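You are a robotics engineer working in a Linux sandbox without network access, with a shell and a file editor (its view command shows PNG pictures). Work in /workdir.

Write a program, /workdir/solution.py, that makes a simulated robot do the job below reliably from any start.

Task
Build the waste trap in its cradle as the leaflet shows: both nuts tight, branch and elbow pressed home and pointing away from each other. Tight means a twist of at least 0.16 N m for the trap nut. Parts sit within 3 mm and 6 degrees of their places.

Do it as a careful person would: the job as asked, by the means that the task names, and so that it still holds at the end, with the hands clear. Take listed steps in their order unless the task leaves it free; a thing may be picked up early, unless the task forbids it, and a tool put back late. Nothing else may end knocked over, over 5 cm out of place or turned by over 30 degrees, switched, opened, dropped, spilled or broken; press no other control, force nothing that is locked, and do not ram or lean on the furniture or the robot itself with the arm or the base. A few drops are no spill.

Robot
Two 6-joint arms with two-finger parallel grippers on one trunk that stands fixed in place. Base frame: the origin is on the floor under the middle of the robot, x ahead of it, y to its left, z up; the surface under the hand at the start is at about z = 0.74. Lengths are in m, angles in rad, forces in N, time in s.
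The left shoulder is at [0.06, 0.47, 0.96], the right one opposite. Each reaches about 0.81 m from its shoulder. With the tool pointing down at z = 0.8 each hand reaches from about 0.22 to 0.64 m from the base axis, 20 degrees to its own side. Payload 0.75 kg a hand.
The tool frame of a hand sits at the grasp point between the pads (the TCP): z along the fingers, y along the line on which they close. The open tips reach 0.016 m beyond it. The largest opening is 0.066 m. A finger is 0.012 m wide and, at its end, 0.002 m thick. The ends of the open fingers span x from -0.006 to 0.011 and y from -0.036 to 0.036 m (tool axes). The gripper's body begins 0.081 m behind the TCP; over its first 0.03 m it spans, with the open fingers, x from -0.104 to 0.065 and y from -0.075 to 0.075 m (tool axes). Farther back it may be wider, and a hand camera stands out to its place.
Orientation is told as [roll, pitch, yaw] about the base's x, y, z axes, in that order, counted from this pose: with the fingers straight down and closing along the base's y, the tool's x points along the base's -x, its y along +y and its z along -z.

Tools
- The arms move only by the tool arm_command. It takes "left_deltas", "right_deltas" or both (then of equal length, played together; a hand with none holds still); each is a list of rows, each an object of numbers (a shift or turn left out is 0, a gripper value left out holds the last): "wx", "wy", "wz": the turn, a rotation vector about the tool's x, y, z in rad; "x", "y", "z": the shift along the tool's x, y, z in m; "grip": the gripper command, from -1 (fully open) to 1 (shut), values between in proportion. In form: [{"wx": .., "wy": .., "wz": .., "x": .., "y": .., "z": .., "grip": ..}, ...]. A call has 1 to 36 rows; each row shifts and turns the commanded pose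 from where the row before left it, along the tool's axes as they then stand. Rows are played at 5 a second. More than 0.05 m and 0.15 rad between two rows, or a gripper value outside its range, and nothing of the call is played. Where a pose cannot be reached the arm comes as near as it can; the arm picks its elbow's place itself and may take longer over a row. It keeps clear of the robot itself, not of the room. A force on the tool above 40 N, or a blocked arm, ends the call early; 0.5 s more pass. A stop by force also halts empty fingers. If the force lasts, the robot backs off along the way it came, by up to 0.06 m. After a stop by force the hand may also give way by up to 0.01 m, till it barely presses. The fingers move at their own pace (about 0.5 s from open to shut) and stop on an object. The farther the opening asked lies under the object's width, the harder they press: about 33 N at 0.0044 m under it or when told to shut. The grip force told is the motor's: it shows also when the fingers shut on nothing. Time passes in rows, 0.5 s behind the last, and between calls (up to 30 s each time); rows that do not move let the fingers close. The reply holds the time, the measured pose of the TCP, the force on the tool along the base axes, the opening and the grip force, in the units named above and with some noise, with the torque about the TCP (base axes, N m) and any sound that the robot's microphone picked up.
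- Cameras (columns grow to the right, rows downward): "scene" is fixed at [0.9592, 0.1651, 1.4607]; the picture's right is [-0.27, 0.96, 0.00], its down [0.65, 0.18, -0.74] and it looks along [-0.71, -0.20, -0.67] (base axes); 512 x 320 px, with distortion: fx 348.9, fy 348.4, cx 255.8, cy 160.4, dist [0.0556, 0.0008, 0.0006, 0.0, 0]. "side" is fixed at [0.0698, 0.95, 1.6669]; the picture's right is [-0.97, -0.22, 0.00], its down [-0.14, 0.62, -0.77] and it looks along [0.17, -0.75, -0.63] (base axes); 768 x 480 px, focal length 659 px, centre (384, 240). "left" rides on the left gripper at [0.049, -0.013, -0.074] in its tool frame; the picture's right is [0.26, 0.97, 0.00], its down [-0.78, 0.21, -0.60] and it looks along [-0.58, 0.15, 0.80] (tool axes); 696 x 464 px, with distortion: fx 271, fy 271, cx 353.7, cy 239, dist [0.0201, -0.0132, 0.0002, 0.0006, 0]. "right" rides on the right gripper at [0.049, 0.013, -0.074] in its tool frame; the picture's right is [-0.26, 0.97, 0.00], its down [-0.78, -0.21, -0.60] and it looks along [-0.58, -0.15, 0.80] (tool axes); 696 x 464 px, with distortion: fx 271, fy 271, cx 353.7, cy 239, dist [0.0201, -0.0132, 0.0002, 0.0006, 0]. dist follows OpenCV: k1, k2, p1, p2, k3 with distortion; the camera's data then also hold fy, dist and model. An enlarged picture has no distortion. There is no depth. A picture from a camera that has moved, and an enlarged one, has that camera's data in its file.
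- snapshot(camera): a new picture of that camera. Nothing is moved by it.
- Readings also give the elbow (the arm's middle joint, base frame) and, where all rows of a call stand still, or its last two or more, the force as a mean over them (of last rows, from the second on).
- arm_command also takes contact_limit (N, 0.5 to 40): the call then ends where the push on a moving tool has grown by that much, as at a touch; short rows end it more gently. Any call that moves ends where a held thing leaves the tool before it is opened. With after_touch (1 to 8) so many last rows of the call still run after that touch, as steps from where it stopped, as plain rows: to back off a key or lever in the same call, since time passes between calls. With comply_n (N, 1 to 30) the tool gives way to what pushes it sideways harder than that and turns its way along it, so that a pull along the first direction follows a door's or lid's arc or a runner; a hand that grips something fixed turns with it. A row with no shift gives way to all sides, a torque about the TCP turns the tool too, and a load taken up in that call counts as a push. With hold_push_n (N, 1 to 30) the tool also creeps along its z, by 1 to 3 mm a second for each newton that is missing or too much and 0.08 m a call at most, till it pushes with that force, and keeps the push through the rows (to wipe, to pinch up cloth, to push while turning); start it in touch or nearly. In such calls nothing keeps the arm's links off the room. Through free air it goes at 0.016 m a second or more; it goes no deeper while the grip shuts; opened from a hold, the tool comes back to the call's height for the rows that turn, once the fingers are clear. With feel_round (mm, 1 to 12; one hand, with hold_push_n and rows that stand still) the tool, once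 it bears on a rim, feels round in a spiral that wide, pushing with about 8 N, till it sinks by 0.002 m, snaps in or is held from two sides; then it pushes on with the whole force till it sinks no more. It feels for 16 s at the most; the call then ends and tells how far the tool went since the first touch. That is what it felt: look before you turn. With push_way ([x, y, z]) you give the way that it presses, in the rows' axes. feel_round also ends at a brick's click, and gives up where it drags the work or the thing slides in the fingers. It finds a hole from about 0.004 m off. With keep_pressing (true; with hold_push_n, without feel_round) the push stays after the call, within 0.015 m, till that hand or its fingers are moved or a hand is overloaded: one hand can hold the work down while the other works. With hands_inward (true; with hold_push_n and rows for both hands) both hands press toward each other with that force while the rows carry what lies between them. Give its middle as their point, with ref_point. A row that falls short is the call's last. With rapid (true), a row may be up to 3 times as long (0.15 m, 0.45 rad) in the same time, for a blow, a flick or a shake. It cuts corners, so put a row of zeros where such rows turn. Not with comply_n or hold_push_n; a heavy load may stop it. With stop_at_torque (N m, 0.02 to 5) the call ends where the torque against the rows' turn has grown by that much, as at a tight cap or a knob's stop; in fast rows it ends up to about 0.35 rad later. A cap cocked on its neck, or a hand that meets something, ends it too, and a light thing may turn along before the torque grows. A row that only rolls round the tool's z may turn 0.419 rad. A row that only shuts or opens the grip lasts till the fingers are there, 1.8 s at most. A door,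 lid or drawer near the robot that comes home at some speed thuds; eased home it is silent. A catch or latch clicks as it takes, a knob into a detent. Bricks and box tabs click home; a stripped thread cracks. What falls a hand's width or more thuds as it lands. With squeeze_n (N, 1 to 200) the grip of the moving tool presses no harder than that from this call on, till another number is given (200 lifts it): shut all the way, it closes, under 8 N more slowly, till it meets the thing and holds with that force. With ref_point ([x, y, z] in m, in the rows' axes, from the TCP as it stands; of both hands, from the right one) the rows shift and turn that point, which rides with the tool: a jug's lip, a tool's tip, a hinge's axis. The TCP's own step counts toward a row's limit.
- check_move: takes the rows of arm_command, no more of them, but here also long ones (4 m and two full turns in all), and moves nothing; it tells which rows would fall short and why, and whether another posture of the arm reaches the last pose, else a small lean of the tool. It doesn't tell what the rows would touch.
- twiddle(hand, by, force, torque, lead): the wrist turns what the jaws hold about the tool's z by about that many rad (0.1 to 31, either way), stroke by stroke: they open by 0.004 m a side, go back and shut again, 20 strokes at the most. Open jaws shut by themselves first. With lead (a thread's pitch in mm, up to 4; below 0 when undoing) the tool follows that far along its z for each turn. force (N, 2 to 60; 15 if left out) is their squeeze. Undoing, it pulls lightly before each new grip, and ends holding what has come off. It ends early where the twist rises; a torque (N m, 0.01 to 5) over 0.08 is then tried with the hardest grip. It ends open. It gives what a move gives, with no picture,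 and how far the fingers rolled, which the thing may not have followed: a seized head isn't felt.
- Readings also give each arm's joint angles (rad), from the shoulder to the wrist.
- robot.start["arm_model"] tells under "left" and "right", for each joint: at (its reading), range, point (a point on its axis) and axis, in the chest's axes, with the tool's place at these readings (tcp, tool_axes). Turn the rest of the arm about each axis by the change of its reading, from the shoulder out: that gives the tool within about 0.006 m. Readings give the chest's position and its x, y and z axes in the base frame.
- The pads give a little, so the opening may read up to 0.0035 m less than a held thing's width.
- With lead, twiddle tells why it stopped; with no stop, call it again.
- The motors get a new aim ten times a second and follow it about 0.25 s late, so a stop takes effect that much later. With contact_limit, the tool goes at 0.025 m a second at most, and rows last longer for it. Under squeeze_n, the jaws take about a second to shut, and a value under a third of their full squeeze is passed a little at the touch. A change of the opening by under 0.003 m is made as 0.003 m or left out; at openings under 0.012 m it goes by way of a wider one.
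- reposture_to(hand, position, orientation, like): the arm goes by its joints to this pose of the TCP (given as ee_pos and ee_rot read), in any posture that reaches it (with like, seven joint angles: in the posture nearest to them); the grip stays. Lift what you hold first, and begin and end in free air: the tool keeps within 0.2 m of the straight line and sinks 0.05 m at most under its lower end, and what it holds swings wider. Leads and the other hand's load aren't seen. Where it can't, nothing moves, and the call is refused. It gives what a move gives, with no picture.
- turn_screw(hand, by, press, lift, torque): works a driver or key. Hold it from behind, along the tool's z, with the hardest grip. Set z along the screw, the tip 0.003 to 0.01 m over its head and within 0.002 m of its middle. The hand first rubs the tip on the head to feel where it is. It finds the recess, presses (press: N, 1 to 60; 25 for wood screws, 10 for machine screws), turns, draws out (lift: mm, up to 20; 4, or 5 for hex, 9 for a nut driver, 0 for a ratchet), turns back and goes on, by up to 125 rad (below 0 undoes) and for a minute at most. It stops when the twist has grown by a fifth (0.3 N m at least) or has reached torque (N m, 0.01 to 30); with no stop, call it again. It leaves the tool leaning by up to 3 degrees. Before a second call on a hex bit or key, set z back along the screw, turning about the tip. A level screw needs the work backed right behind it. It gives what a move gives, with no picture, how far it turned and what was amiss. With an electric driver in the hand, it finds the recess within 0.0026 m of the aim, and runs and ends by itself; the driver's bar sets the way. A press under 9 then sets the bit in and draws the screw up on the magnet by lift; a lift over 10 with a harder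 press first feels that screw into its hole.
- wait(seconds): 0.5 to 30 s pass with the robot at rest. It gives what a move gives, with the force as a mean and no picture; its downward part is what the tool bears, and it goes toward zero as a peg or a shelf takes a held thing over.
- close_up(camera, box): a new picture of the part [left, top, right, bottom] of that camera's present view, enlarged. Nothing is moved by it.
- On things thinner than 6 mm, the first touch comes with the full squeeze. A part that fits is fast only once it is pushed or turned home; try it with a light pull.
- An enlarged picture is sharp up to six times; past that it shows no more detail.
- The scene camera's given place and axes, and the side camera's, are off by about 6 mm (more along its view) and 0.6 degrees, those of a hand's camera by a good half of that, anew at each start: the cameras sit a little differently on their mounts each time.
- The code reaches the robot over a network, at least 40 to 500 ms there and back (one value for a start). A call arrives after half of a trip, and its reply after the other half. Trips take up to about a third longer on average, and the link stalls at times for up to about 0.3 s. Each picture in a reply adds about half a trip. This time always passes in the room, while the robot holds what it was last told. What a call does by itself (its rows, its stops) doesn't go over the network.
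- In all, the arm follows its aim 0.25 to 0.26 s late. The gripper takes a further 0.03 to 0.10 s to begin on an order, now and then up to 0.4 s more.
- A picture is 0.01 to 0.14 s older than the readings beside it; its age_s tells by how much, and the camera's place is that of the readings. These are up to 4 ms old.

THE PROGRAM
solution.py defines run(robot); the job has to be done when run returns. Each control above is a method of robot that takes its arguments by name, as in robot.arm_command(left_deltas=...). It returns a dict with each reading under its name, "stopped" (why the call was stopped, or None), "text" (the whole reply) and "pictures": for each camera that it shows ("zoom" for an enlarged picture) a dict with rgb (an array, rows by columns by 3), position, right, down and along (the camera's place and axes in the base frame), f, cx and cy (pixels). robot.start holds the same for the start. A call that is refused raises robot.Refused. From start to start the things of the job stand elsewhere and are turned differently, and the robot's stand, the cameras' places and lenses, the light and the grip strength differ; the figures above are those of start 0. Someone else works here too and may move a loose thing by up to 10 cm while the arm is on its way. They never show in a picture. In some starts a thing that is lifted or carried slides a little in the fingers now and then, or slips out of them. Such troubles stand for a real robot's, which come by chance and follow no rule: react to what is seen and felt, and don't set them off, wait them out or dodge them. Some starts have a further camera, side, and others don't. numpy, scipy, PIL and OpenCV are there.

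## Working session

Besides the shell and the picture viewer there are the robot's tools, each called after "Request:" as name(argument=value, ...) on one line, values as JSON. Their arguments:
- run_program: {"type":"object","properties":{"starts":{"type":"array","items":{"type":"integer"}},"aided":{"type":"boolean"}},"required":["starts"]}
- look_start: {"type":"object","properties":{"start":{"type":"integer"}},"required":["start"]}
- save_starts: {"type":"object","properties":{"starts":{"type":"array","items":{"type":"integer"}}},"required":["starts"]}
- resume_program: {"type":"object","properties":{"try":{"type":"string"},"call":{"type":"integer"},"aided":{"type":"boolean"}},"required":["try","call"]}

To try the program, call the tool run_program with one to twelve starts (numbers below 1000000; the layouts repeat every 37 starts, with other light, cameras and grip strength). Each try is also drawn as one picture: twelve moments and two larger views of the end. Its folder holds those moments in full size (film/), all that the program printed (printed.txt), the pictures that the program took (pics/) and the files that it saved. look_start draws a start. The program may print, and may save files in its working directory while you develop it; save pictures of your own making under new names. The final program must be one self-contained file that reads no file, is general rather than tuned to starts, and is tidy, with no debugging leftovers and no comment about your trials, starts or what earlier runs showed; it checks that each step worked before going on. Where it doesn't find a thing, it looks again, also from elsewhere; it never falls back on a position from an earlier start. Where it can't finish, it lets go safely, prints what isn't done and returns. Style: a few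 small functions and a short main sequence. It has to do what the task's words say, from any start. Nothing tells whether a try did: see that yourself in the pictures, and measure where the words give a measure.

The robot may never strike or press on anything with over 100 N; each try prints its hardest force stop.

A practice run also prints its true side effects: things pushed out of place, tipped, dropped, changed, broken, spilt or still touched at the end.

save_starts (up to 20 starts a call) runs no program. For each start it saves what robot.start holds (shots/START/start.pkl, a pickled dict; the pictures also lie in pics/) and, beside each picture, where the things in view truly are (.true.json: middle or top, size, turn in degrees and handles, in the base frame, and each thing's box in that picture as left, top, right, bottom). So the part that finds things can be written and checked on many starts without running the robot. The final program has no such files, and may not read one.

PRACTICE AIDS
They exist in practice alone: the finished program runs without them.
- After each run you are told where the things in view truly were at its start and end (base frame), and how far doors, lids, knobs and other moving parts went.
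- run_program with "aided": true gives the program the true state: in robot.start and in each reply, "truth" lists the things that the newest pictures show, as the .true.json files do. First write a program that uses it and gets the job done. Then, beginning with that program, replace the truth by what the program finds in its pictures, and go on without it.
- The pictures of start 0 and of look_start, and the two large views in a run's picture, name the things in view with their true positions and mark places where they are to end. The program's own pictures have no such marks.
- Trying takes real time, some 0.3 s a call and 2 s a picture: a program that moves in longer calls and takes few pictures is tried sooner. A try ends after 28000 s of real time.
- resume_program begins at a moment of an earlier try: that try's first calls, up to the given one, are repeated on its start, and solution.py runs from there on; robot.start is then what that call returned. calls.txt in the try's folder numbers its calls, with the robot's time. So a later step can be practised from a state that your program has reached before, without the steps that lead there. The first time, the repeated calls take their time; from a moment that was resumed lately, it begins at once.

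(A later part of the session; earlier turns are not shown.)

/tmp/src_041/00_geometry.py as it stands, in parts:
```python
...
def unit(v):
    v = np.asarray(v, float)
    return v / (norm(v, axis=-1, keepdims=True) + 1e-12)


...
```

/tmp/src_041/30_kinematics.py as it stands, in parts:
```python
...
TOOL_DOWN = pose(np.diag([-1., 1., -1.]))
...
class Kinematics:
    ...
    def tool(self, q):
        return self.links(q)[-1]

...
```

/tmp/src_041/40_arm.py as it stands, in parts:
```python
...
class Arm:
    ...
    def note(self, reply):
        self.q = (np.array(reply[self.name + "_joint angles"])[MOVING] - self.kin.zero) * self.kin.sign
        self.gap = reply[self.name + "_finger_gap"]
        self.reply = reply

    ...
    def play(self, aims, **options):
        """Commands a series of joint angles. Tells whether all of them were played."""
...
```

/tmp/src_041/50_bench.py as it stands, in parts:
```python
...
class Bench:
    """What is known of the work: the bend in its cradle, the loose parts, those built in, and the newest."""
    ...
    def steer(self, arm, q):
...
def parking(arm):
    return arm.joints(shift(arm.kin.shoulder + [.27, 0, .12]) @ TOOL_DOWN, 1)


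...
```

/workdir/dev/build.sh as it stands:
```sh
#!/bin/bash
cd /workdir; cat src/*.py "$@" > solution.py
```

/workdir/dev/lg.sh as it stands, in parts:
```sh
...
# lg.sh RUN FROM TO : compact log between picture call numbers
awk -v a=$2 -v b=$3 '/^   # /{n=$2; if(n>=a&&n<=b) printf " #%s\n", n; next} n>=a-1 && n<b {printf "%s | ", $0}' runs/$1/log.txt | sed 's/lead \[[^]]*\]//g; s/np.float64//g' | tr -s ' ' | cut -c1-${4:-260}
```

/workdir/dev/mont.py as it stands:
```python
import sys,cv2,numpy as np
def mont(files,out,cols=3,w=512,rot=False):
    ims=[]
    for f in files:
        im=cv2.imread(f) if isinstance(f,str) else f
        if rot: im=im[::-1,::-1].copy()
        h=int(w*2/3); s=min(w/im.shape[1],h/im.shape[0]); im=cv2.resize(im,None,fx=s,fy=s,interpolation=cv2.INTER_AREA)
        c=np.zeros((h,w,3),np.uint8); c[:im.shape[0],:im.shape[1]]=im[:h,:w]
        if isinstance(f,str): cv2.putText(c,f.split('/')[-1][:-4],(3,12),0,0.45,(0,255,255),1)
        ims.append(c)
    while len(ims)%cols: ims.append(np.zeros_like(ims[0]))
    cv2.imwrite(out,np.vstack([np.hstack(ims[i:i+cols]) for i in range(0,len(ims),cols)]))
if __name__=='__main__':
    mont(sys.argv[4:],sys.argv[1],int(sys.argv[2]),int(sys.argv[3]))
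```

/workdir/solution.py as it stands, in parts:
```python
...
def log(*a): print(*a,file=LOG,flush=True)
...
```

```bash
cd /workdir && f() { sed 's/lead \[[^]]*\]//g; s/np.float64//g' | tr -s ' ' | cut -c1-110 | awk '/^ # /{printf " #%s\n",$2; next}{printf "%s | ",$0}' | cut -c1-250; }; n=$(grep -n "TROUBLE elbow" runs/041_start1/log.txt | cut -d: -f1); sed -n "$((n-250)),$((n-205))p" runs/041_start1/log.txt | f; echo ...; sed -n "$((n-16)),$((n+45))p" runs/041_start1/log.txt | f; echo; n=$(grep -n "TROUBLE elbow" runs/041_start4/log.txt | cut -d: -f1);  sed -n "$((n-14)),$((n+8))p" runs/041_start4/log.txt | tr -s ' '| cut -c1-150
```

```text
shut t 1061.4 tcp [ 465.21 -252.34 790.79] F [-3.0, -2.2, 5.3] M [0.01, 0.0, 0.06] gap 0.0468 31.2  |  load 0.86 gap 0.0468 [-1.74 -0.54 -0.21] [-47.93 -28.93] |  #699
carry 0 0.006931977633843072 1 lean 105 yaw -92 | REFUSED it found no way there; nothing moved [ 0.39 -0.07 0.97] [ 0.49 -0.58 1.35 1.75 1.69 -0.26] | REFUSED it found no way there; nothing moved [ 0.39 -0.07 0.97] [ 0.49 -0.58 1.35 1.75 1.69 -0.26] 
FOLLOW 0.35 [ 1.34 6.16 -4.46] [-0. 0.01 -0.02] |  #707
 load 0.81 gap 0.0468 [-0.04 0.08 -0.03] [-0.7 0.05] |  base 0.00 [0. 0. 0.] [0. 0.] |  #708
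lower [-0.61 0.05 23.79] [ 2. -6. 4. 14. -3. 4.] tip 0.0 |  load 0.83 gap 0.0468 [-0.02 -0.06 -0.09] [0.12 0.19] |  base 0.00 [0. 0. 0.] [0. 0.] |  #710
lower [0.22 0.76 6.5 ] [ 1. -5. -12. 8. 11. -5.] tip 0.0 |  load 0.79 gap 0.0468 [-0.02 0.11 0.11] [-0.46 0.51] |  base 0.00 [0. 0. 0.] [0. 0.] |  #712
lower [0.33 0.56 0.1 ] [ 1. -24. 6. 4. -5. -8.] tip 0.4 |  load 0.79 gap 0.0468 [ 0.02 -0.11 -0.18] [-0.93 0.1 ] |  base 0.00 [0. 0. 0.] [0. 0.] |  #714
lower [ 1.01 0.04 -0.53] [ 1. -23. 4. -8. -12. 0.] tip 0.3 |  load 0.58 gap 0.0468 [-0. 0.05 1.23] [ 1.66 -0.6 ] |  base 0.00 [0. 0. 0.] [0. 0.] |  #716
lower [ 1.58 2.1 -0.07] [ 0. -17. 6. -2. -7. 0.] tip 2.0 |  load 0.81 gap 0.0468 [ 0.98 -0.2 -1.54] [-0.43 0.75] |  base 0.00 [0. 0. 0.] [0. 0.] |  #718
lower [-3.37 -1.11 -0.3 ] [ -4. -16. -10. 4. 6. -5.] tip 1.0 |  load 0.82 gap 0.0468 [0.06 0.16 0.29] [0.27 0.4 ] |  base 0.00 [0. 0. 0.] [0. 0.] |  #720
lower [-1.01 -1.27 1.95] [ -2. -16. -10. 13. -0. -7.] tip 0.0 |  load 0.82 gap 0.0468 [-0.04 0.02 0.02] [-0.04 -0.25] |  base 0.00 [0. 0. 0.] [0. 0.] |  #722
lower [ 1.89 -0.24 4.26] [ 1. -16. -10. 5. -2. -3.] tip 0.0 |  load 0.81 gap 0.0468 [ 0.02 -0. -0.03] [-0.04 -0.14] |  base 0.00 [0. 0. 0.] [0. 0.] |  #724
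lower [1.71 0.16 3.43] [ 3. -17. 1. 3. -2. -7.] tip 0.0 | 
...
 load 0.79 gap 0.0468 [-0.01 0.04 0.09] [-0.32 -0.56] |  base 0.00 [0. 0. 0.] [0. 0.] |  #820
lower [-1.81 0.04 -0.19] [ 1. 2. -10. -11. 4. 12.] tip 0.7 |  load 0.82 gap 0.0468 [-0.06 -0.07 -0.09] [0.18 0.19] |  base 0.00 [0. 0. 0.] [0. 0.] |  #822
lower [-2.76 0.1 -0.69] [ -3. 0. -13. -4. 5. 11.] tip 0.5 |  load 0.81 gap 0.0468 [ 0.04 -0.14 -0.16] [0.55 0.82] |  base 0.00 [0. 0. 0.] [0. 0.] |  #824
lower [-2.16 -0.46 -0.66] [ -4. -2. -16. 1. 8. -2.] tip 0.3 |  load 0.81 gap 0.0468 [-0.01 0.24 0.27] [ 0.69 -0.01] |  base 0.00 [0. 0. 0.] [0. 0.] |  #826
lower [-0.5 -0.52 0.21] [ -3. -5. -18. 7. 8. -2.] tip 0.8 | TROUBLE elbow it does not find its seat | FOLLOW 0.46 [-3.56 -5.86 4.92] [-0.37 -0.25 0.38] |  #834
FOLLOW 0.57 [-3.6 -6.39 4.42] [-0.57 -0.14 0.28] |  #835
SEAT elbow 0.31 [2.4 8.55] short 14.8 [-0.47 -4.21] yaw -57.2 |  #836
FOLLOW 0.51 [4.08 4.39 2.6 ] [-0.33 0.17 -0.22] |  #839
SEAT elbow 0.30 [-0.9 55.78] short 17.7 [ 0.2 -54.24] yaw 20.6 |  #840
FOLLOW 0.48 [-3.92 -1.24 2.81] [-0.8 0.01 0.02] |  #843
FOLLOW 0.50 [-4.64 -1.58 3.85] [-0.93 0.02 -0.05] |  #844
SEAT elbow 0.27 [-10.62 1.01] short 10.5 [11.13 7.47] yaw -145.4 |  #845
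 #848
identify False [ 0.42 -0.14 0.78] [('elbow', (0.2)), ('elbow', (0.19)), ('elbow', (0.19))] | identify True [ 0.42 -0.14 0.78] [('elbow', (0.74)), ('elbow', (0.74)), ('elbow', (0.74)), ('elbow', (0.74))] |  #849
relook elbow True 0.76 [-0.5 0.18 1.05] [ 423.54 -137.4 785.06] |  #852
plan elbow right cost 3.5 pitch 127 lean 9 [ 0. 0. 12.] 1 | plan elbow right cost 3.1 pitch 127 lean 9 [ 0. 0. 12.] 1 | plan elbow right cost 3.1 pitch 127 lean 9 [ 0. 0. 12.] 1 | plan elbow right cost 3.1 pitch 127 lean 9 [ 0. 0. 12.] 1 | plan elbow
relook elbow True 0.72 [-0.36 -0.49 -1.02] [ 425.08 -137.45 783.94] |  #857
relook elbow True 0.73 [ 0.05 -0.02 0.16] [ 425.13 -137.47 784.09] |  #859
 miss [ 0.14 -0.46 0.81] | shut t 1258.0 tcp [ 419.33 -156.95 798.44] F [0.5, 0.7, 6.4] M [0.14, 0.14, -0.03] gap 0.0464 30.9  |  load 0.71 gap 0.0464 [0.34 0.18 0.14] [18.46 37.01] |  #862
carry 0 0.3776457135300008 1 lean 9 yaw -46 | ROUTE [-70.95 -37.45 -20.53 -23.98 -21.64 -20.53 -19.07] |  load 0.71 gap 0.0462 [-0.73 -0.08 -0.23] [ 10.71 -37.86] |  #866
put down t 1269.8 tcp [296.36 23.59 797.73] F [-3.5, -10.7, 3.2] M [-0.22, 0.18, -0.11] gap 0.0462 30.6  | 

 # 653 relook
relook elbow True 0.88 [-0.34 -0.24 -0.6 ] [484.4 57.81 782.71]
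 # 655 relook
 miss [-1.95 1.07 1.49]
shut t 975.1 tcp [471.27 33.8 798.55] lead [ 3. -9. -11. 0. -4. 3.] F [-11.2, -8.7, 4.7] M [-0.03, -0.2, -0.14] gap 0.0456 29.0 
 load 0.80 gap 0.0456 [ 2.09 -1.91 1.65] [-34.45 -25.67]
 # 658 sight
carry 0 0.37919663686267624 1 lean 104 yaw -91
ROUTE [-90.63 -63.71 -74.4 -55.95 -26.76 -13.15 -12.54]
REFUSED it found no way there; nothing moved [ 0.39 -0.04 1.2 ] [ 0.74 -1.23 1.67 2.49 0.86 -1.72]
REFUSED it found no way there; nothing moved [ 0.53 -0.07 1.32] [ 0.7 -1.07 1.08 -0.01 -0.33 -0.54]
REFUSED it found no way there; nothing moved [ 0.39 -0.04 1.2 ] [ 0.74 -1.23 1.67 2.49 0.86 -1.72]
REFUSED it found no way there; nothing moved [ 0.47 -0.04 1.15] [ 0.72 -1.16 1.38 1.24 0.27 -1.14]
REFUSED it found no way there; nothing moved [ 0.47 -0.04 1.15] [ 0.72 -1.16 1.38 1.24 0.27 -1.14]
TROUBLE elbow the right arm can't go there: it found no way there; nothing moved
FOLLOW 0.61 [1.62 0.32 0.33] [-0.2 -0.41 0.22]
 # 675 follow
SEAT elbow 0.30 [ 2.67 -1.99] short -5.7 [10.03 3.77] yaw 177.0
 # 676 seat
FOLLOW 0.54 [-0.38 -2.9 0.82] [-0.65 -0.07 0.06]
 # 679 follow
SEAT elbow 0.26 [ 3.09 -5.31] short -11.8 [4.24 5.39] yaw -17.4
 # 680 seat
```

```bash
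cd /workdir && for s in 1 4 7 12 15 20 23 30; do python3 - <<EOF
import re
L=[l.rstrip() for l in open('runs/041_start$s/log.txt')]
part=None; n=0; sc=[]
for i,l in enumerate(L):
    if l.startswith('plan '): part=l.split()[1]; pl=l
    if l.startswith('carry'): n=0; c=l; sc=[]; pic=None
    if l.startswith('lower'): n+=1
    if l.startswith('  base'): sc.append(float(l.split()[1])); pic=L[i+1].split()[1]
    if l.startswith(('down','put down','TROUBLE')) and part in('elbow','branch') and 'c' in dir() and c:
        print($s,re.sub(r'\s+',' ',pl[5:]+'|'+c[c.find('lean')-3:]),'n',n,'base',sc[:1],sc[-1:],'#',pic,l[:8]); c=None
EOF
done; python3 dev/mont.py /tmp/m.png 3 500 runs/041_start1/v70[78]_*.jpg runs/041_start1/v714_*.jpg
```

```text
1 branch left cost 2.0 pitch 75 lean 16 [ 0. 0. 12.] 1| 1 lean 75 yaw 164 n 3 base [0.86] [0.89] # 647 down t 9
1 elbow right cost 4.5 pitch -120 lean 50 [35. 0. 46.] 1| 1 lean 105 yaw -92 n 60 base [0.0] [0.0] # 826 TROUBLE 
1 elbow right cost 3.5 pitch 127 lean 9 [ 0. 0. 12.] 1| 1 lean 9 yaw -46 n 0 base [] [] # None put down
1 elbow right cost 7.0 pitch -142 lean 30 [35. 0. 46.] 1| 1 lean 114 yaw -107 n 15 base [0.0] [0.0] # 927 down t 1
4 branch left cost 1.4 pitch 52 lean 37 [ 0. 0. 32.] 1| 1 lean 52 yaw 165 n 12 base [0.76] [0.95] # 567 down t 8
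4 elbow right cost 4.4 pitch 112 lean 45 [35. 0. 46.] -1| 1 lean 104 yaw -91 n 0 base [] [] # None TROUBLE 
4 elbow left cost 2.3 pitch 90 lean 47 [35. 0. 46.] 1|-1 lean 76 yaw -166 n 5 base [0.7] [0.0] # 743 down t 1
7 branch left cost 1.3 pitch 45 lean 41 [ 0. 0. 12.] 1| 1 lean 46 yaw 166 n 5 base [0.79] [0.89] # 583 down t 1
7 elbow right cost 2.0 pitch 90 lean 47 [ 0. 0. 12.] 1|-1 lean 90 yaw -104 n 7 base [0.75] [0.0] # 732 down t 1
12 branch left cost 1.6 pitch 67 lean 46 [ 0. 0. 12.] 1| 1 lean 67 yaw 151 n 3 base [0.83] [0.91] # 571 down t 9
15 branch left cost 1.5 pitch 52 lean 36 [ 0. 0. 12.] 1| 1 lean 53 yaw -165 n 3 base [0.8] [0.83] # 696 down t 1
15 elbow right cost 5.4 pitch 105 lean 44 [ 0. 0. 12.] 1| 1 lean 105 yaw -150 n 9 base [0.84] [0.0] # 781 down t 1
20 branch left cost 1.3 pitch 52 lean 36 [ 0. 0. 12.] 1| 1 lean 53 yaw 152 n 3 base [0.79] [0.95] # 590 down t 9
23 branch left cost 4.7 pitch -60 lean 37 [ 0. 0. 57.] 1| 1 lean 60 yaw -74 n 7 base [0.87] [0.7] # 778 down t 1
30 branch left cost 1.3 pitch 52 lean 36 [ 0. 0. 12.] 1| 1 lean 53 yaw 151 n 3 base [0.85] [0.9] # 695 down t 1
30 branch left cost 1.9 pitch 52 lean 41 [ 0. 0. 12.] 1| 1 lean 53 yaw -179 n 4 base [0.82] [0.94] # 772 down t 1
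30 branch left cost 6.0 pitch -45 lean 46 [ 0. 0. 57.] 1| 1 lean 46 yaw 106 n 3 base [0.71] [0.76] # 873 down t 1
```

View /tmp/m.png

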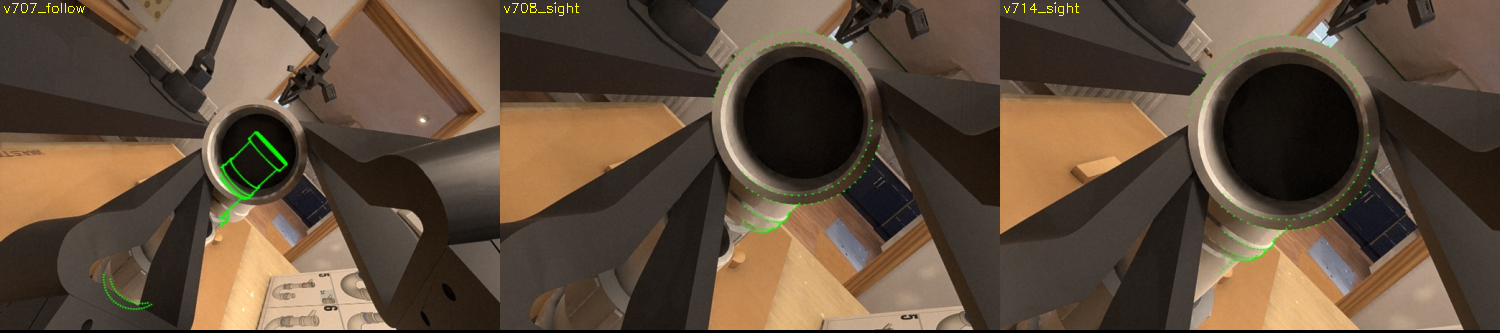

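```bash
cd /workdir && f() { sed 's/lead \[[^]]*\]//g; s/np.float64//g' | tr -s ' ' | cut -c1-110 | awk '/^ # /{printf " #%s\n",$2; next}{printf "%s | ",$0}' | cut -c1-250; }; for s in 7 15 4; do n=$(grep -n "^carry" runs/041_start$s/log.txt | tail -1 | cut -d: -f1); sed -n "$n,\$p" runs/041_start$s/log.txt | f | head -22; echo; done; python3 dev/mont.py /tmp/m.png 4 480 $(ls runs/041_start7/v7[23]*sight.jpg | sed -n '1p;2p;3p;$p') $(ls runs/041_start15/v7[678]*sight.jpg | sed -n '1p;2p;3p;$p') $(ls runs/041_start4/v7[34]*sight.jpg | sed -n '1p;2p;3p;$p')
```

```text
carry 0 0.045871306765722555 -1 lean 90 yaw -104 | REFUSED it found no way there; nothing moved [ 0.4 -0.09 0.97] [ 0.55 -0.99 1.95 -0.87 -1.14 0.46] | REFUSED it found no way there; nothing moved [ 0.49 -0.33 0.94] [ 0.32 -1.33 2.08 0.08 -0.13 1.08]
 load 0.79 gap 0.0464 [-0.22 -0.08 0.11] [0.24 0.63] |  base 0.75 [-0.56 0.82 -3.79] [-0.35 3.36] |  #720
lower [-1.98 0.29 25.14] [ -3. 1. -11. 14. -13. -8.] tip 0.0 |  load 0.82 gap 0.0464 [ 0.02 0.04 -0. ] [0.06 0.62] |  base 0.81 [ 0.47 1.15 -2.08] [-0.83 0.44] |  #722
lower [-1.6 -1.27 1.68] [ -1. -0. -11. 11. -10. -3.] tip 0.0 |  load 0.83 gap 0.0464 [-0.01 0.01 0.02] [0.57 0.36] |  base 0.79 [-0.11 1.45 -0.02] [-0.46 1.8 ] |  #724
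lower [ 1.48 -0.82 0.4 ] [ 2. -21. -10. 11. -1. -3.] tip 0.1 |  load 0.82 gap 0.0464 [-0.02 -0.05 -0.02] [-0.25 -0.52] |  base 0.78 [ 0.6 0.76 -2.13] [-0.76 0.43] |  #726
lower [2.04 0.73 7.21] [ 3. -19. -1. 6. -3. -6.] tip 0.0 |  load 0.82 gap 0.0464 [ 0.03 -0.02 -0.02] [-0.44 0.03] |  base 0.79 [0.17 1.33 3.62] [-0.73 0.51] |  #728
lower [ 1.83 0.3 -0.48] [ 4. -19. 5. 8. 2. -4.] tip 0.0 |  load 0.83 gap 0.0464 [ 0.04 0.06 -0.02] [-0.11 -0.47] |  base 0.81 [ 0.25 1.26 -2.28] [-0.53 1.19] |  #730
lower [-0.72 0.09 6.11] [ 3. -19. 4. 9. -9. 4.] tip 0.0 |  load 0.82 gap 0.0464 [-0.1 -0.02 0.09] [0.68 1.66] |  base 0.00 [0. 0. 0.] [0. 0.] |  #732
lower [ 0.22 0.36 -5.37] [ 3. -19. 0. 3. 1. 2.] tip 0.1 | down t 1258.5 tcp [400.53 -99.55 909.97] F [-6.7, -1.9, 7.0] M [-0.34, 0.08, -0.05] gap 0.0464 33.1  | ROUTE [-48.93 -48.93 -49.27 -19.58 -20.94 -22.31 -23.38] | FOLLOW 0.44 [1.6 1.82 0.7 ] [ 
FOLLOW 0.52 [1.2 2.12 0.69] [-0.33 -0.8 0.02] |  #740
SEAT elbow 0.78 [-0.61 -0.78] short 0.4 [ 0.61 -0.11] yaw -14.4 |  #741
swing elbow right 14 of 14 pitch -0 -3.3 [ 3. 0. 33.] | relook elbow True 0.77 [0.64 0.15 0.05] [ 400.11 -103.78 922.42] |  #744
relook elbow True 0.84 [-0.49 0.26 0.98] [ 399.62 -103.51 923.4 ] |  #746
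relook elbow True 0.87 [-0.17 0.74 0.25] [ 399.45 -102.78 923.65] |  #748
 miss [ 0.51 -0.76 -0.31] | shut t 1296.2 tcp [400.7 -93.33 924.6 ] F [2.2, 2.8, 7.8] M [-0.14, 0.29, -0.05] gap 0.0425 33.2  | relook elbow True 0.88 [-0.39 -0.64 -0.2 ] [ 401.36 -103.68 923.45] |  #751
twisted -0.2 t 1297.7 tcp [401.04 -93.54 925.61] F [10.3, 10.6, 11.9] M [0.08, 0.09, -0.05] gap 0.0425 33.4  | press 8 t 1301.3 tcp [401.19 -93.96 925.15] F [9.2, 9.1, 14.3] M [-0.24, 0.34, -0.04] gap 0.0425 33.0  | press 14 t 1304.4 tcp [401.38 -93.
SEAT elbow 0.58 [ 0.73 -0.65] short 0.1 [-3.06 -0.34] yaw 1.1 |  #762
== state 762 elbow | 

carry 0 2.59709571332784 1 lean 105 yaw -150 | REFUSED it found no way there; nothing moved [ 0.49 -0.1 1. ] [ 0.38 -0.57 1.33 2. 1.5 -2.46] | REFUSED it found no way there; nothing moved [ 0.5 -0.1 0.97] [ 0.38 -0.57 1.33 2. 1.5 -2.46] | FOLLOW 0.72
 load 0.81 gap 0.0461 [ 0.05 -0.01 -0.05] [-0.53 0.32] |  base 0.84 [-1.51 -0.09 -4.06] [1.59 1.36] |  #765
lower [ 2.56 -0.29 25.87] [ 3. -5. -14. 8. 8. -2.] tip 0.0 |  load 0.78 gap 0.0461 [0.02 0.02 0.01] [-0.45 0.71] |  base 0.00 [0. 0. 0.] [0. 0.] |  #767
lower [0.37 0.05 0.24] [ 3. -6. -8. 9. 10. 1.] tip 0.1 |  load 0.80 gap 0.0461 [-0.35 -0.09 0.33] [0.01 0.4 ] |  base 0.00 [0. 0. 0.] [0. 0.] |  #769
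lower [ 1.81 0.34 -1.1 ] [ 3. -34. 3. 4. -0. -2.] tip 0.2 |  load 0.81 gap 0.0461 [ 0.92 0.23 -0.87] [0.2 0.57] |  base 0.81 [ -1.36 -13.69 -15.3 ] [ 1.7 -5.23] |  #771
lower [ 0.72 0.14 -2.12] [ 2. -32. 8. -1. -0. -6.] tip 0.4 |  load 0.79 gap 0.0461 [-0.26 -0.05 0.25] [0.21 0.08] |  base 0.82 [ -1.39 -12.58 -9.72] [ 2.89 -0.23] |  #773
lower [ 0.65 -0.26 -2.03] [ 1. -29. 3. -6. -1. -5.] tip 0.3 |  load 0.81 gap 0.0461 [-0.31 -0.09 0.32] [-0.02 -0.04] |  base 0.83 [ -1.77 -12.46 -9.68] [2.73 0.15] |  #775
lower [ 0.44 -0.18 -2.2 ] [ 3. -29. 6. -4. -5. -10.] tip 0.1 |  load 0.79 gap 0.0461 [ 0.66 0.15 -0.62] [0.03 0.34] |  base 0.76 [ -3.18 -10.64 -5.55] [-4.88 -2.21] |  #777
lower [-1.62 -0.5 -2.46] [ 2. -27. -14. 3. 13. 3.] tip 0.4 |  load 0.78 gap 0.0461 [-0.04 -0.02 0.01] [0.03 0.71] |  base 0.95 [-2.21 2.14 -0.09] [-1.49 -3.7 ] |  #779
lower [ 0.46 -1.48 -2.6 ] [ 1. -25. -12. 10. -2. -5.] tip 0.4 |  load 0.79 gap 0.0461 [-0.4 -0.07 0.39] [0.21 0.51] |  base 0.00 [0. 0. 0.] [0. 0.] |  #781
lower [-1.02 1.1 -4.41] [ 3. -25. -8. 5. -0. -2.] tip 0.2 | down t 1327.5 tcp [ 498.42 -102.02 906.66] F [-11.9, -3.8, 5.9] M [-0.32, 0.02, -0.06] gap 0.0461 32.7  | ROUTE [-55.35 -55.35 -52.61 -36. -33.04 -34.69 -31.86] | FOLLOW 0.71 [ 0.24 -1.65 1.
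SEAT elbow 0.83 [-0.76 -0.09] short 6.9 [2.44 3.5 ] yaw -37.4 |  #790
swing elbow right 37 of 37 pitch 22 -3.1 [ 0. 0. 12.] | ROUTE [-12.6 -12.6 -12.6 -0.9 -0.89 -0.67 -0.77] | relook elbow True 0.79 [-0.73 1.1 -0.45] [494.65 -99.65 928.27] |  #795
relook elbow True 0.79 [-1.28 0.22 -0.81] [493.37 -99.43 927.46] |  #797
relook elbow True 0.79 [0.03 0.3 0.15] [493.4 -99.13 927.61] |  #799
 miss [-0.63 -1.33 -0.5 ] | shut t 1365.4 tcp [499.4 -92.74 908.98] F [-15.3, -11.4, 0.4] M [0.11, -0.15, 0.0] gap 0.0476 33.1  | relook elbow True 0.75 [ 1.12 -1.71 0.89] [ 500.24 -102.87 927.54] |  #802
twisted 0.5 t 1367.7 tcp [500.49 -93.16 908.08] F [-20.5, -13.4, -0.8] M [0.12, -0.25, -0.12] gap 0.0476 33.2  | press 8 t 1371.8 tcp [503.2 -91.2 902.7] F [7.0, 3.5, 9.9] M [0.03, -0.35, -0.12] gap 0.0476 32.8  | press 14 t 1375.0 tcp [502.5 -90.96 
SEAT elbow 0.77 [-0.56 1.23] short 0.4 [ 0.05 -0.09] yaw -0.5 |  #813
== state 813 elbow | 

carry 0 0.22235428646879912 -1 lean 76 yaw -166 | REFUSED it found no way there; nothing moved [0.35 0.01 1.07] [-1.35 -0.92 1.21 -1.78 -1.29 0.45] | REFUSED it found no way there; nothing moved [0.54 0.04 1.14] [-0.72 -1.05 1.24 -1.32 0.03 -0.83] | 
 load 0.82 gap 0.0456 [-0.06 0.12 0.15] [0.53 0.22] |  base 0.70 [ 0.95 -2.23 0.02] [1.12 0.74] |  #735
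lower [-4.12 7.75 22.78] [ 2. -7. 7. 12. 4. -3.] tip 0.0 |  load 0.83 gap 0.0456 [ 0.07 -0. -0.06] [0.69 0.63] |  base 0.89 [ 1.45 -1.02 -2.49] [1.3 0.45] |  #737
lower [-1.14 -2.19 6.34] [ 3. -7. -9. 12. -3. -2.] tip 0.0 |  load 0.80 gap 0.0456 [ 0.01 -0.03 0.01] [0.13 0.56] |  base 0.88 [ 1.49 -1.49 -1.7 ] [1.31 0.48] |  #739
lower [ 0.06 -2.13 5.88] [ 4. -27. 11. 14. 5. -10.] tip 0.0 |  load 0.81 gap 0.0456 [-0.05 0.01 0.02] [0.05 0.22] |  base 0.84 [ 1.27 -1.63 -3.02] [3.14 1.43] |  #741
lower [-0.19 -0.3 2.94] [ 4. -27. 6. 10. 2. -2.] tip 0.0 |  load 0.77 gap 0.0456 [ 0.06 -0.05 -0.01] [0.77 0.16] |  base 0.00 [0. 0. 0.] [ 0. -0.] |  #743
lower [ 1.78 -0.82 -8.47] [ 2. -27. 6. 15. -3. -10.] tip 0.1 | down t 1141.1 tcp [354.95 1.83 943.89] F [2.1, -1.4, 3.6] M [-0.1, 0.28, -0.25] gap 0.0456 29.3  | FOLLOW 0.64 [0.13 4.5 0.84] [-0.35 -0.21 0.08] |  #750
SEAT elbow 0.80 [ 1.13 -3.76] short -0.1 [ 0.32 -0.6 ] yaw -76.3 |  #751
swing elbow right 76 of 76 pitch 22 -2.6 [ 8. 0. 38.] | relook elbow True 0.74 [-1.28 -0.3 -0.16] [388.46 5.89 921.62] |  #757
relook elbow True 0.81 [ 0.5 -0.73 0.96] [388.96 5.15 922.59] |  #759
relook elbow True 0.81 [-0.97 2.62 0.2 ] [387.99 7.77 922.78] |  #761
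 miss [0.46 5.17 0.36] | relook elbow True 0.82 [ 0.97 -0.64 0.56] [388.96 7.13 923.35] |  #763
 miss [-0.54 -1.2 -0.07] | shut t 1178.7 tcp [392.47 8.53 932.57] F [-4.5, -6.7, -0.8] M [-0.13, 0.02, -0.03] gap 0.0428 29.3  | relook elbow False 0.45 [2.07 0.11 8.74] [400.12 -0.15 930.87] |  #766
twisted 0.1 t 1181.9 tcp [401.32 3.68 931.55] F [-19.3, -23.5, 0.4] M [0.02, -0.2, -0.12] gap 0.0428 29.2  | press 8 t 1186.0 tcp [402.44 4.82 930.41] F [-9.4, -14.1, 8.9] M [0.22, 0.06, -0.08] gap 0.0428 28.9 heard: sn | FOLLOW 0.65 [0.87 1.53 1.05]
SEAT elbow 0.83 [ 2.98 -0.17] short -0.5 [ 0.31 -0.57] yaw 1.9 |  #776
== state 776 elbow | 
```

View /tmp/m.png

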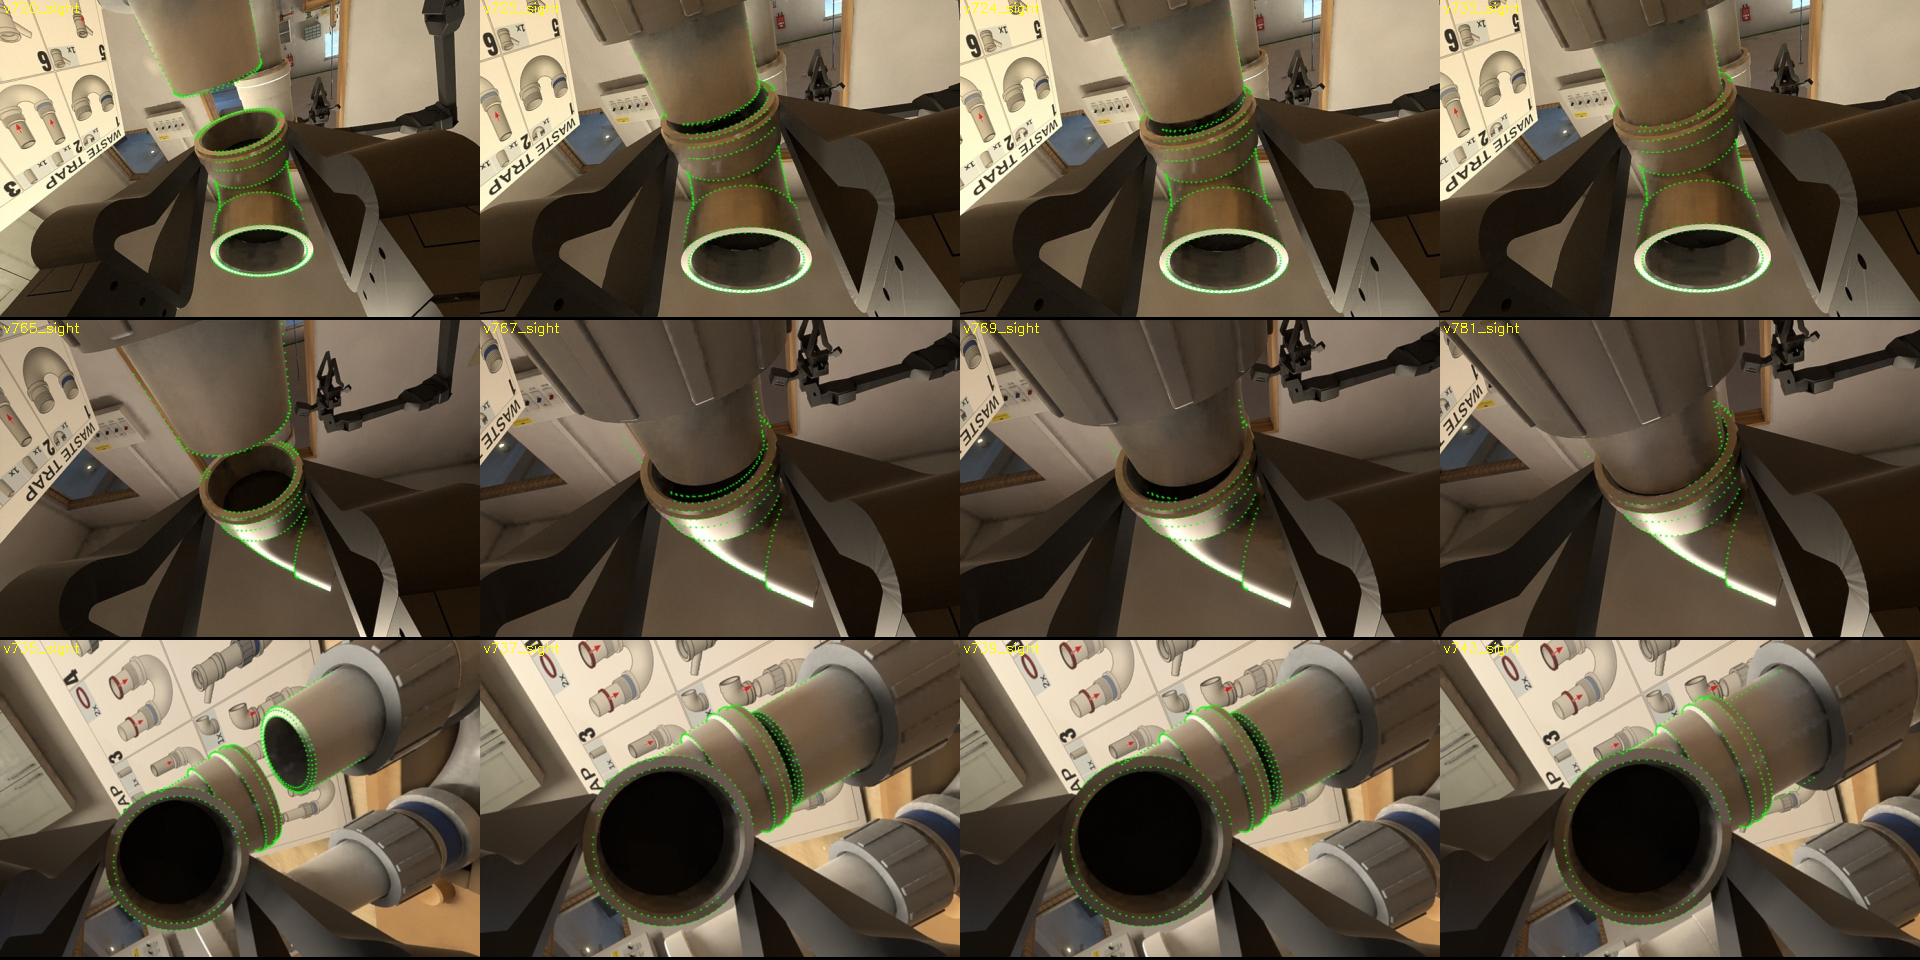

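```bash
cd /workdir && cat > dev/x18.py <<'EOF'
@guard
def run(robot):
    bench=Bench(robot); arm=bench.arms[1]; bench.steer(bench.arms[0],parking(bench.arms[0]))
    log(arm.kin.limits)
    def raw(q):
        q=np.array(q); T, like = arm.kin.tool(q), np.insert(q * arm.kin.sign + arm.kin.zero, 2, 0); q0=arm.q
        path=arm.kin.tool(np.linspace(q0,q,20))[:,:3,3]; u=unit(path[-1]-path[0]); d=path-path[0]; dev=norm(d-np.outer(d@u,u),axis=1).max()
        try:
            t=arm.reply['t']; arm.note(robot.reposture_to(hand=arm.name, position=T[:3, 3].tolist(), orientation=Rotation.from_matrix((T @ TOOL_DOWN)[:3, :3]).as_euler("xyz").tolist(), like=like.tolist())); arm.aim=q
            log('ok  ',q0,q,'err',arm.q-q,'dev %.2f sink %.2f'%(dev,min(path[0,2],path[-1,2])-path[:,2].min()),'%.1fs'%(arm.reply['t']-t)); return True
        except robot.Refused as r: log('REFUSED',q0,q,'dev %.2f sink %.2f'%(dev,min(path[0,2],path[-1,2])-path[:,2].min()),r)
    def go(q):
        if not raw(q):
            t=arm.reply['t']; ok=arm.play([np.array(q)]); log('   play',ok,'err',arm.q-q,'%.1fs'%(arm.reply['t']-t))
    go([.58,-.9,.7,-.5,1.52,-1.98]); go([.84,-.9,.7,-.07,1.47,.17]); go([1.1,-.9,.7,.36,1.42,2.32]); go([.58,-.9,.7,-.5,1.52,-1.98])
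    go([.58,-.9,.7,-.5,1.52,0]); go([.58,-.9,.7,-.5,1.52,2.5]); go([.58,-.9,.7,-.5,1.52,-2.5])
    go([.66,-1.1,.7,0,.5,0]); go([.66,-1.1,.7,0,-.5,0]); go([.66,-.91,.49,-2.51,-1.52,.64])
    go([.7,-1.07,1.08,-.01,-.33,-.54]); go([.72,-1.16,1.38,1.24,.27,-1.14]); go([.74,-1.23,1.67,2.49,.86,-1.72])
    go([.66,-.91,.49,-2.51,-1.52,.64]); go([.74,-1.23,1.67,2.49,.86,-1.72]); go(parking(arm))
EOF
dev/build.sh dev/rec.py dev/x18.py
```

```text
(no output)
```

Request:
run_program(starts=[0])

```text
start 0: the program ran to its end; ended at 59 s after 20 calls; force stops 0; side effects: none; picture: runs/043_start0/film.png
truly, at the start (base frame, m): long pipe middle [0.421, 0.192, 0.81], turned -56.0 degrees; sealing washer middle [0.29, 0.15, 0.771], turned -90.0 degrees; short pipe middle [0.231, -0.214, 0.794], turned 109.0 degrees; sealing washer middle [0.29, -0.15, 0.771], turned -90.0 degrees; trap nut middle [0.261, 0.258, 0.769], turned 30.0 degrees; appliance branch middle [0.224, 0.03, 0.777], turned 43.0 degrees; trap nut middle [0.488, -0.234, 0.769], turned -174.0 degrees; outlet elbow middle [0.327, -0.232, 0.782], turned 158.0 degrees; trap bend middle [0.4, 0.0, 0.811], turned -90.0 degrees; waste trap board middle [0.36, 0.0, 0.782], turned -90.0 degrees; leaflet middle [0.686, -0.085, 0.873], turned -96.0 degrees
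truly, at the end (base frame, m): long pipe middle [0.421, 0.192, 0.81], turned -56.0 degrees; sealing washer middle [0.29, 0.15, 0.771], turned -90.0 degrees; short pipe middle [0.231, -0.214, 0.794], turned 109.0 degrees; sealing washer middle [0.29, -0.15, 0.771], turned -90.0 degrees; trap nut middle [0.261, 0.258, 0.769], turned 30.0 degrees; appliance branch middle [0.224, 0.03, 0.777], turned 43.0 degrees; trap nut middle [0.488, -0.234, 0.769], turned -174.0 degrees; outlet elbow middle [0.327, -0.232, 0.782], turned 158.0 degrees
```

```bash
cd /workdir && cat runs/043_start0/log.txt | tr -s ' ' | cut -c1-220
```

```text
[[-3.05 -3.19 -0.16 -3.05 -1.83 -3.05]
 [ 3.05 -0.15 2.91 3.05 2.2 3.06]]
ok [ 0.89 -1.17 1.1 -0. 1.64 0.89] [ 0.58 -0.9 0.7 -0.5 1.52 -1.98] err [0. 0.01 0.01 0. 0. 0. ] dev 0.02 sink 0.00 5.0s
ok [ 0.58 -0.89 0.71 -0.5 1.52 -1.98] [ 0.84 -0.9 0.7 -0.07 1.47 0.17] err [-0. 0.01 0.01 -0. 0. -0. ] dev 0.01 sink 0.00 2.3s
ok [ 0.84 -0.89 0.71 -0.07 1.47 0.17] [ 1.1 -0.9 0.7 0.36 1.42 2.32] err [-0. 0.01 0.01 -0. -0.01 -0.01] dev 0.01 sink 0.00 2.3s
ok [ 1.1 -0.89 0.71 0.36 1.41 2.31] [ 0.58 -0.9 0.7 -0.5 1.52 -1.98] err [0. 0.01 0. 0. 0. 0. ] dev 0.05 sink 0.01 3.9s
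ok [ 0.58 -0.89 0.7 -0.5 1.52 -1.98] [ 0.58 -0.9 0.7 -0.5 1.52 0. ] err [ 0. 0.01 0.01 0. 0. -0. ] dev 0.00 sink 0.00 2.2s
ok [ 0.58 -0.89 0.71 -0.5 1.52 -0. ] [ 0.58 -0.9 0.7 -0.5 1.52 2.5 ] err [ 0. 0.01 0. 0. 0. -0.01] dev 0.00 sink 0.00 2.6s
ok [ 0.58 -0.89 0.7 -0.5 1.52 2.49] [ 0.58 -0.9 0.7 -0.5 1.52 -2.5 ] err [ 0. 0.01 0.01 -0. -0. 0.01] dev 0.00 sink 0.00 4.4s
ok [ 0.58 -0.89 0.71 -0.5 1.52 -2.49] [ 0.66 -1.1 0.7 0. 0.5 0. ] err [-0. 0.04 0.01 -0.01 0.01 -0. ] dev 0.04 sink 0.00 2.6s
ok [ 0.66 -1.06 0.71 -0.01 0.51 -0. ] [ 0.66 -1.1 0.7 0. -0.5 0. ] err [ 0. 0.04 0.01 0. 0.01 -0. ] dev 0.03 sink 0.00 1.8s
ok [ 0.66 -1.06 0.71 0. -0.49 -0. ] [ 0.66 -0.91 0.49 -2.51 -1.52 0.64] err [ 0. 0. 0.01 -0. 0. -0.01] dev 0.13 sink 0.00 3.6s
REFUSED [ 0.66 -0.91 0.5 -2.51 -1.52 0.63] [ 0.7 -1.07 1.08 -0.01 -0.33 -0.54] dev 0.15 sink 0.00 it found no way there; nothing moved
 play True err [-0. 0.04 0. -0.02 -0. 0.01] 4.8s
ok [ 0.7 -1.03 1.08 -0.03 -0.33 -0.53] [ 0.72 -1.16 1.38 1.24 0.27 -1.14] err [-0. 0.04 -0. -0.02 -0.01 0.01] dev 0.04 sink 0.00 2.1s
ok [ 0.72 -1.12 1.38 1.22 0.26 -1.13] [ 0.74 -1.23 1.67 2.49 0.86 -1.72] err [-0. 0.04 -0. -0.01 -0.01 0.01] dev 0.04 sink 0.00 2.2s
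ok [ 0.74 -1.19 1.67 2.48 0.85 -1.71] [ 0.66 -0.91 0.49 -2.51 -1.52 0.64] err [ 0. 0.01 0.01 0. -0. -0. ] dev 0.14 sink 0.06 6.3s
REFUSED [ 0.66 -0.9 0.5 -2.51 -1.52 0.64] [ 0.74 -1.23 1.67 2.49 0.86 -1.72] dev 0.19 sink 0.07 it found no way there; nothing moved
 play True err [-0. 0.04 -0. -0.02 -0.01 0. ] 9.1s
ok [ 0.74 -1.19 1.67 2.47 0.85 -1.72] [ 0. -1.67 1.62 0. 1.62 0. ] err [ 0. 0.03 0.01 0. -0. -0. ] dev 0.03 sink 0.01 3.6s
```

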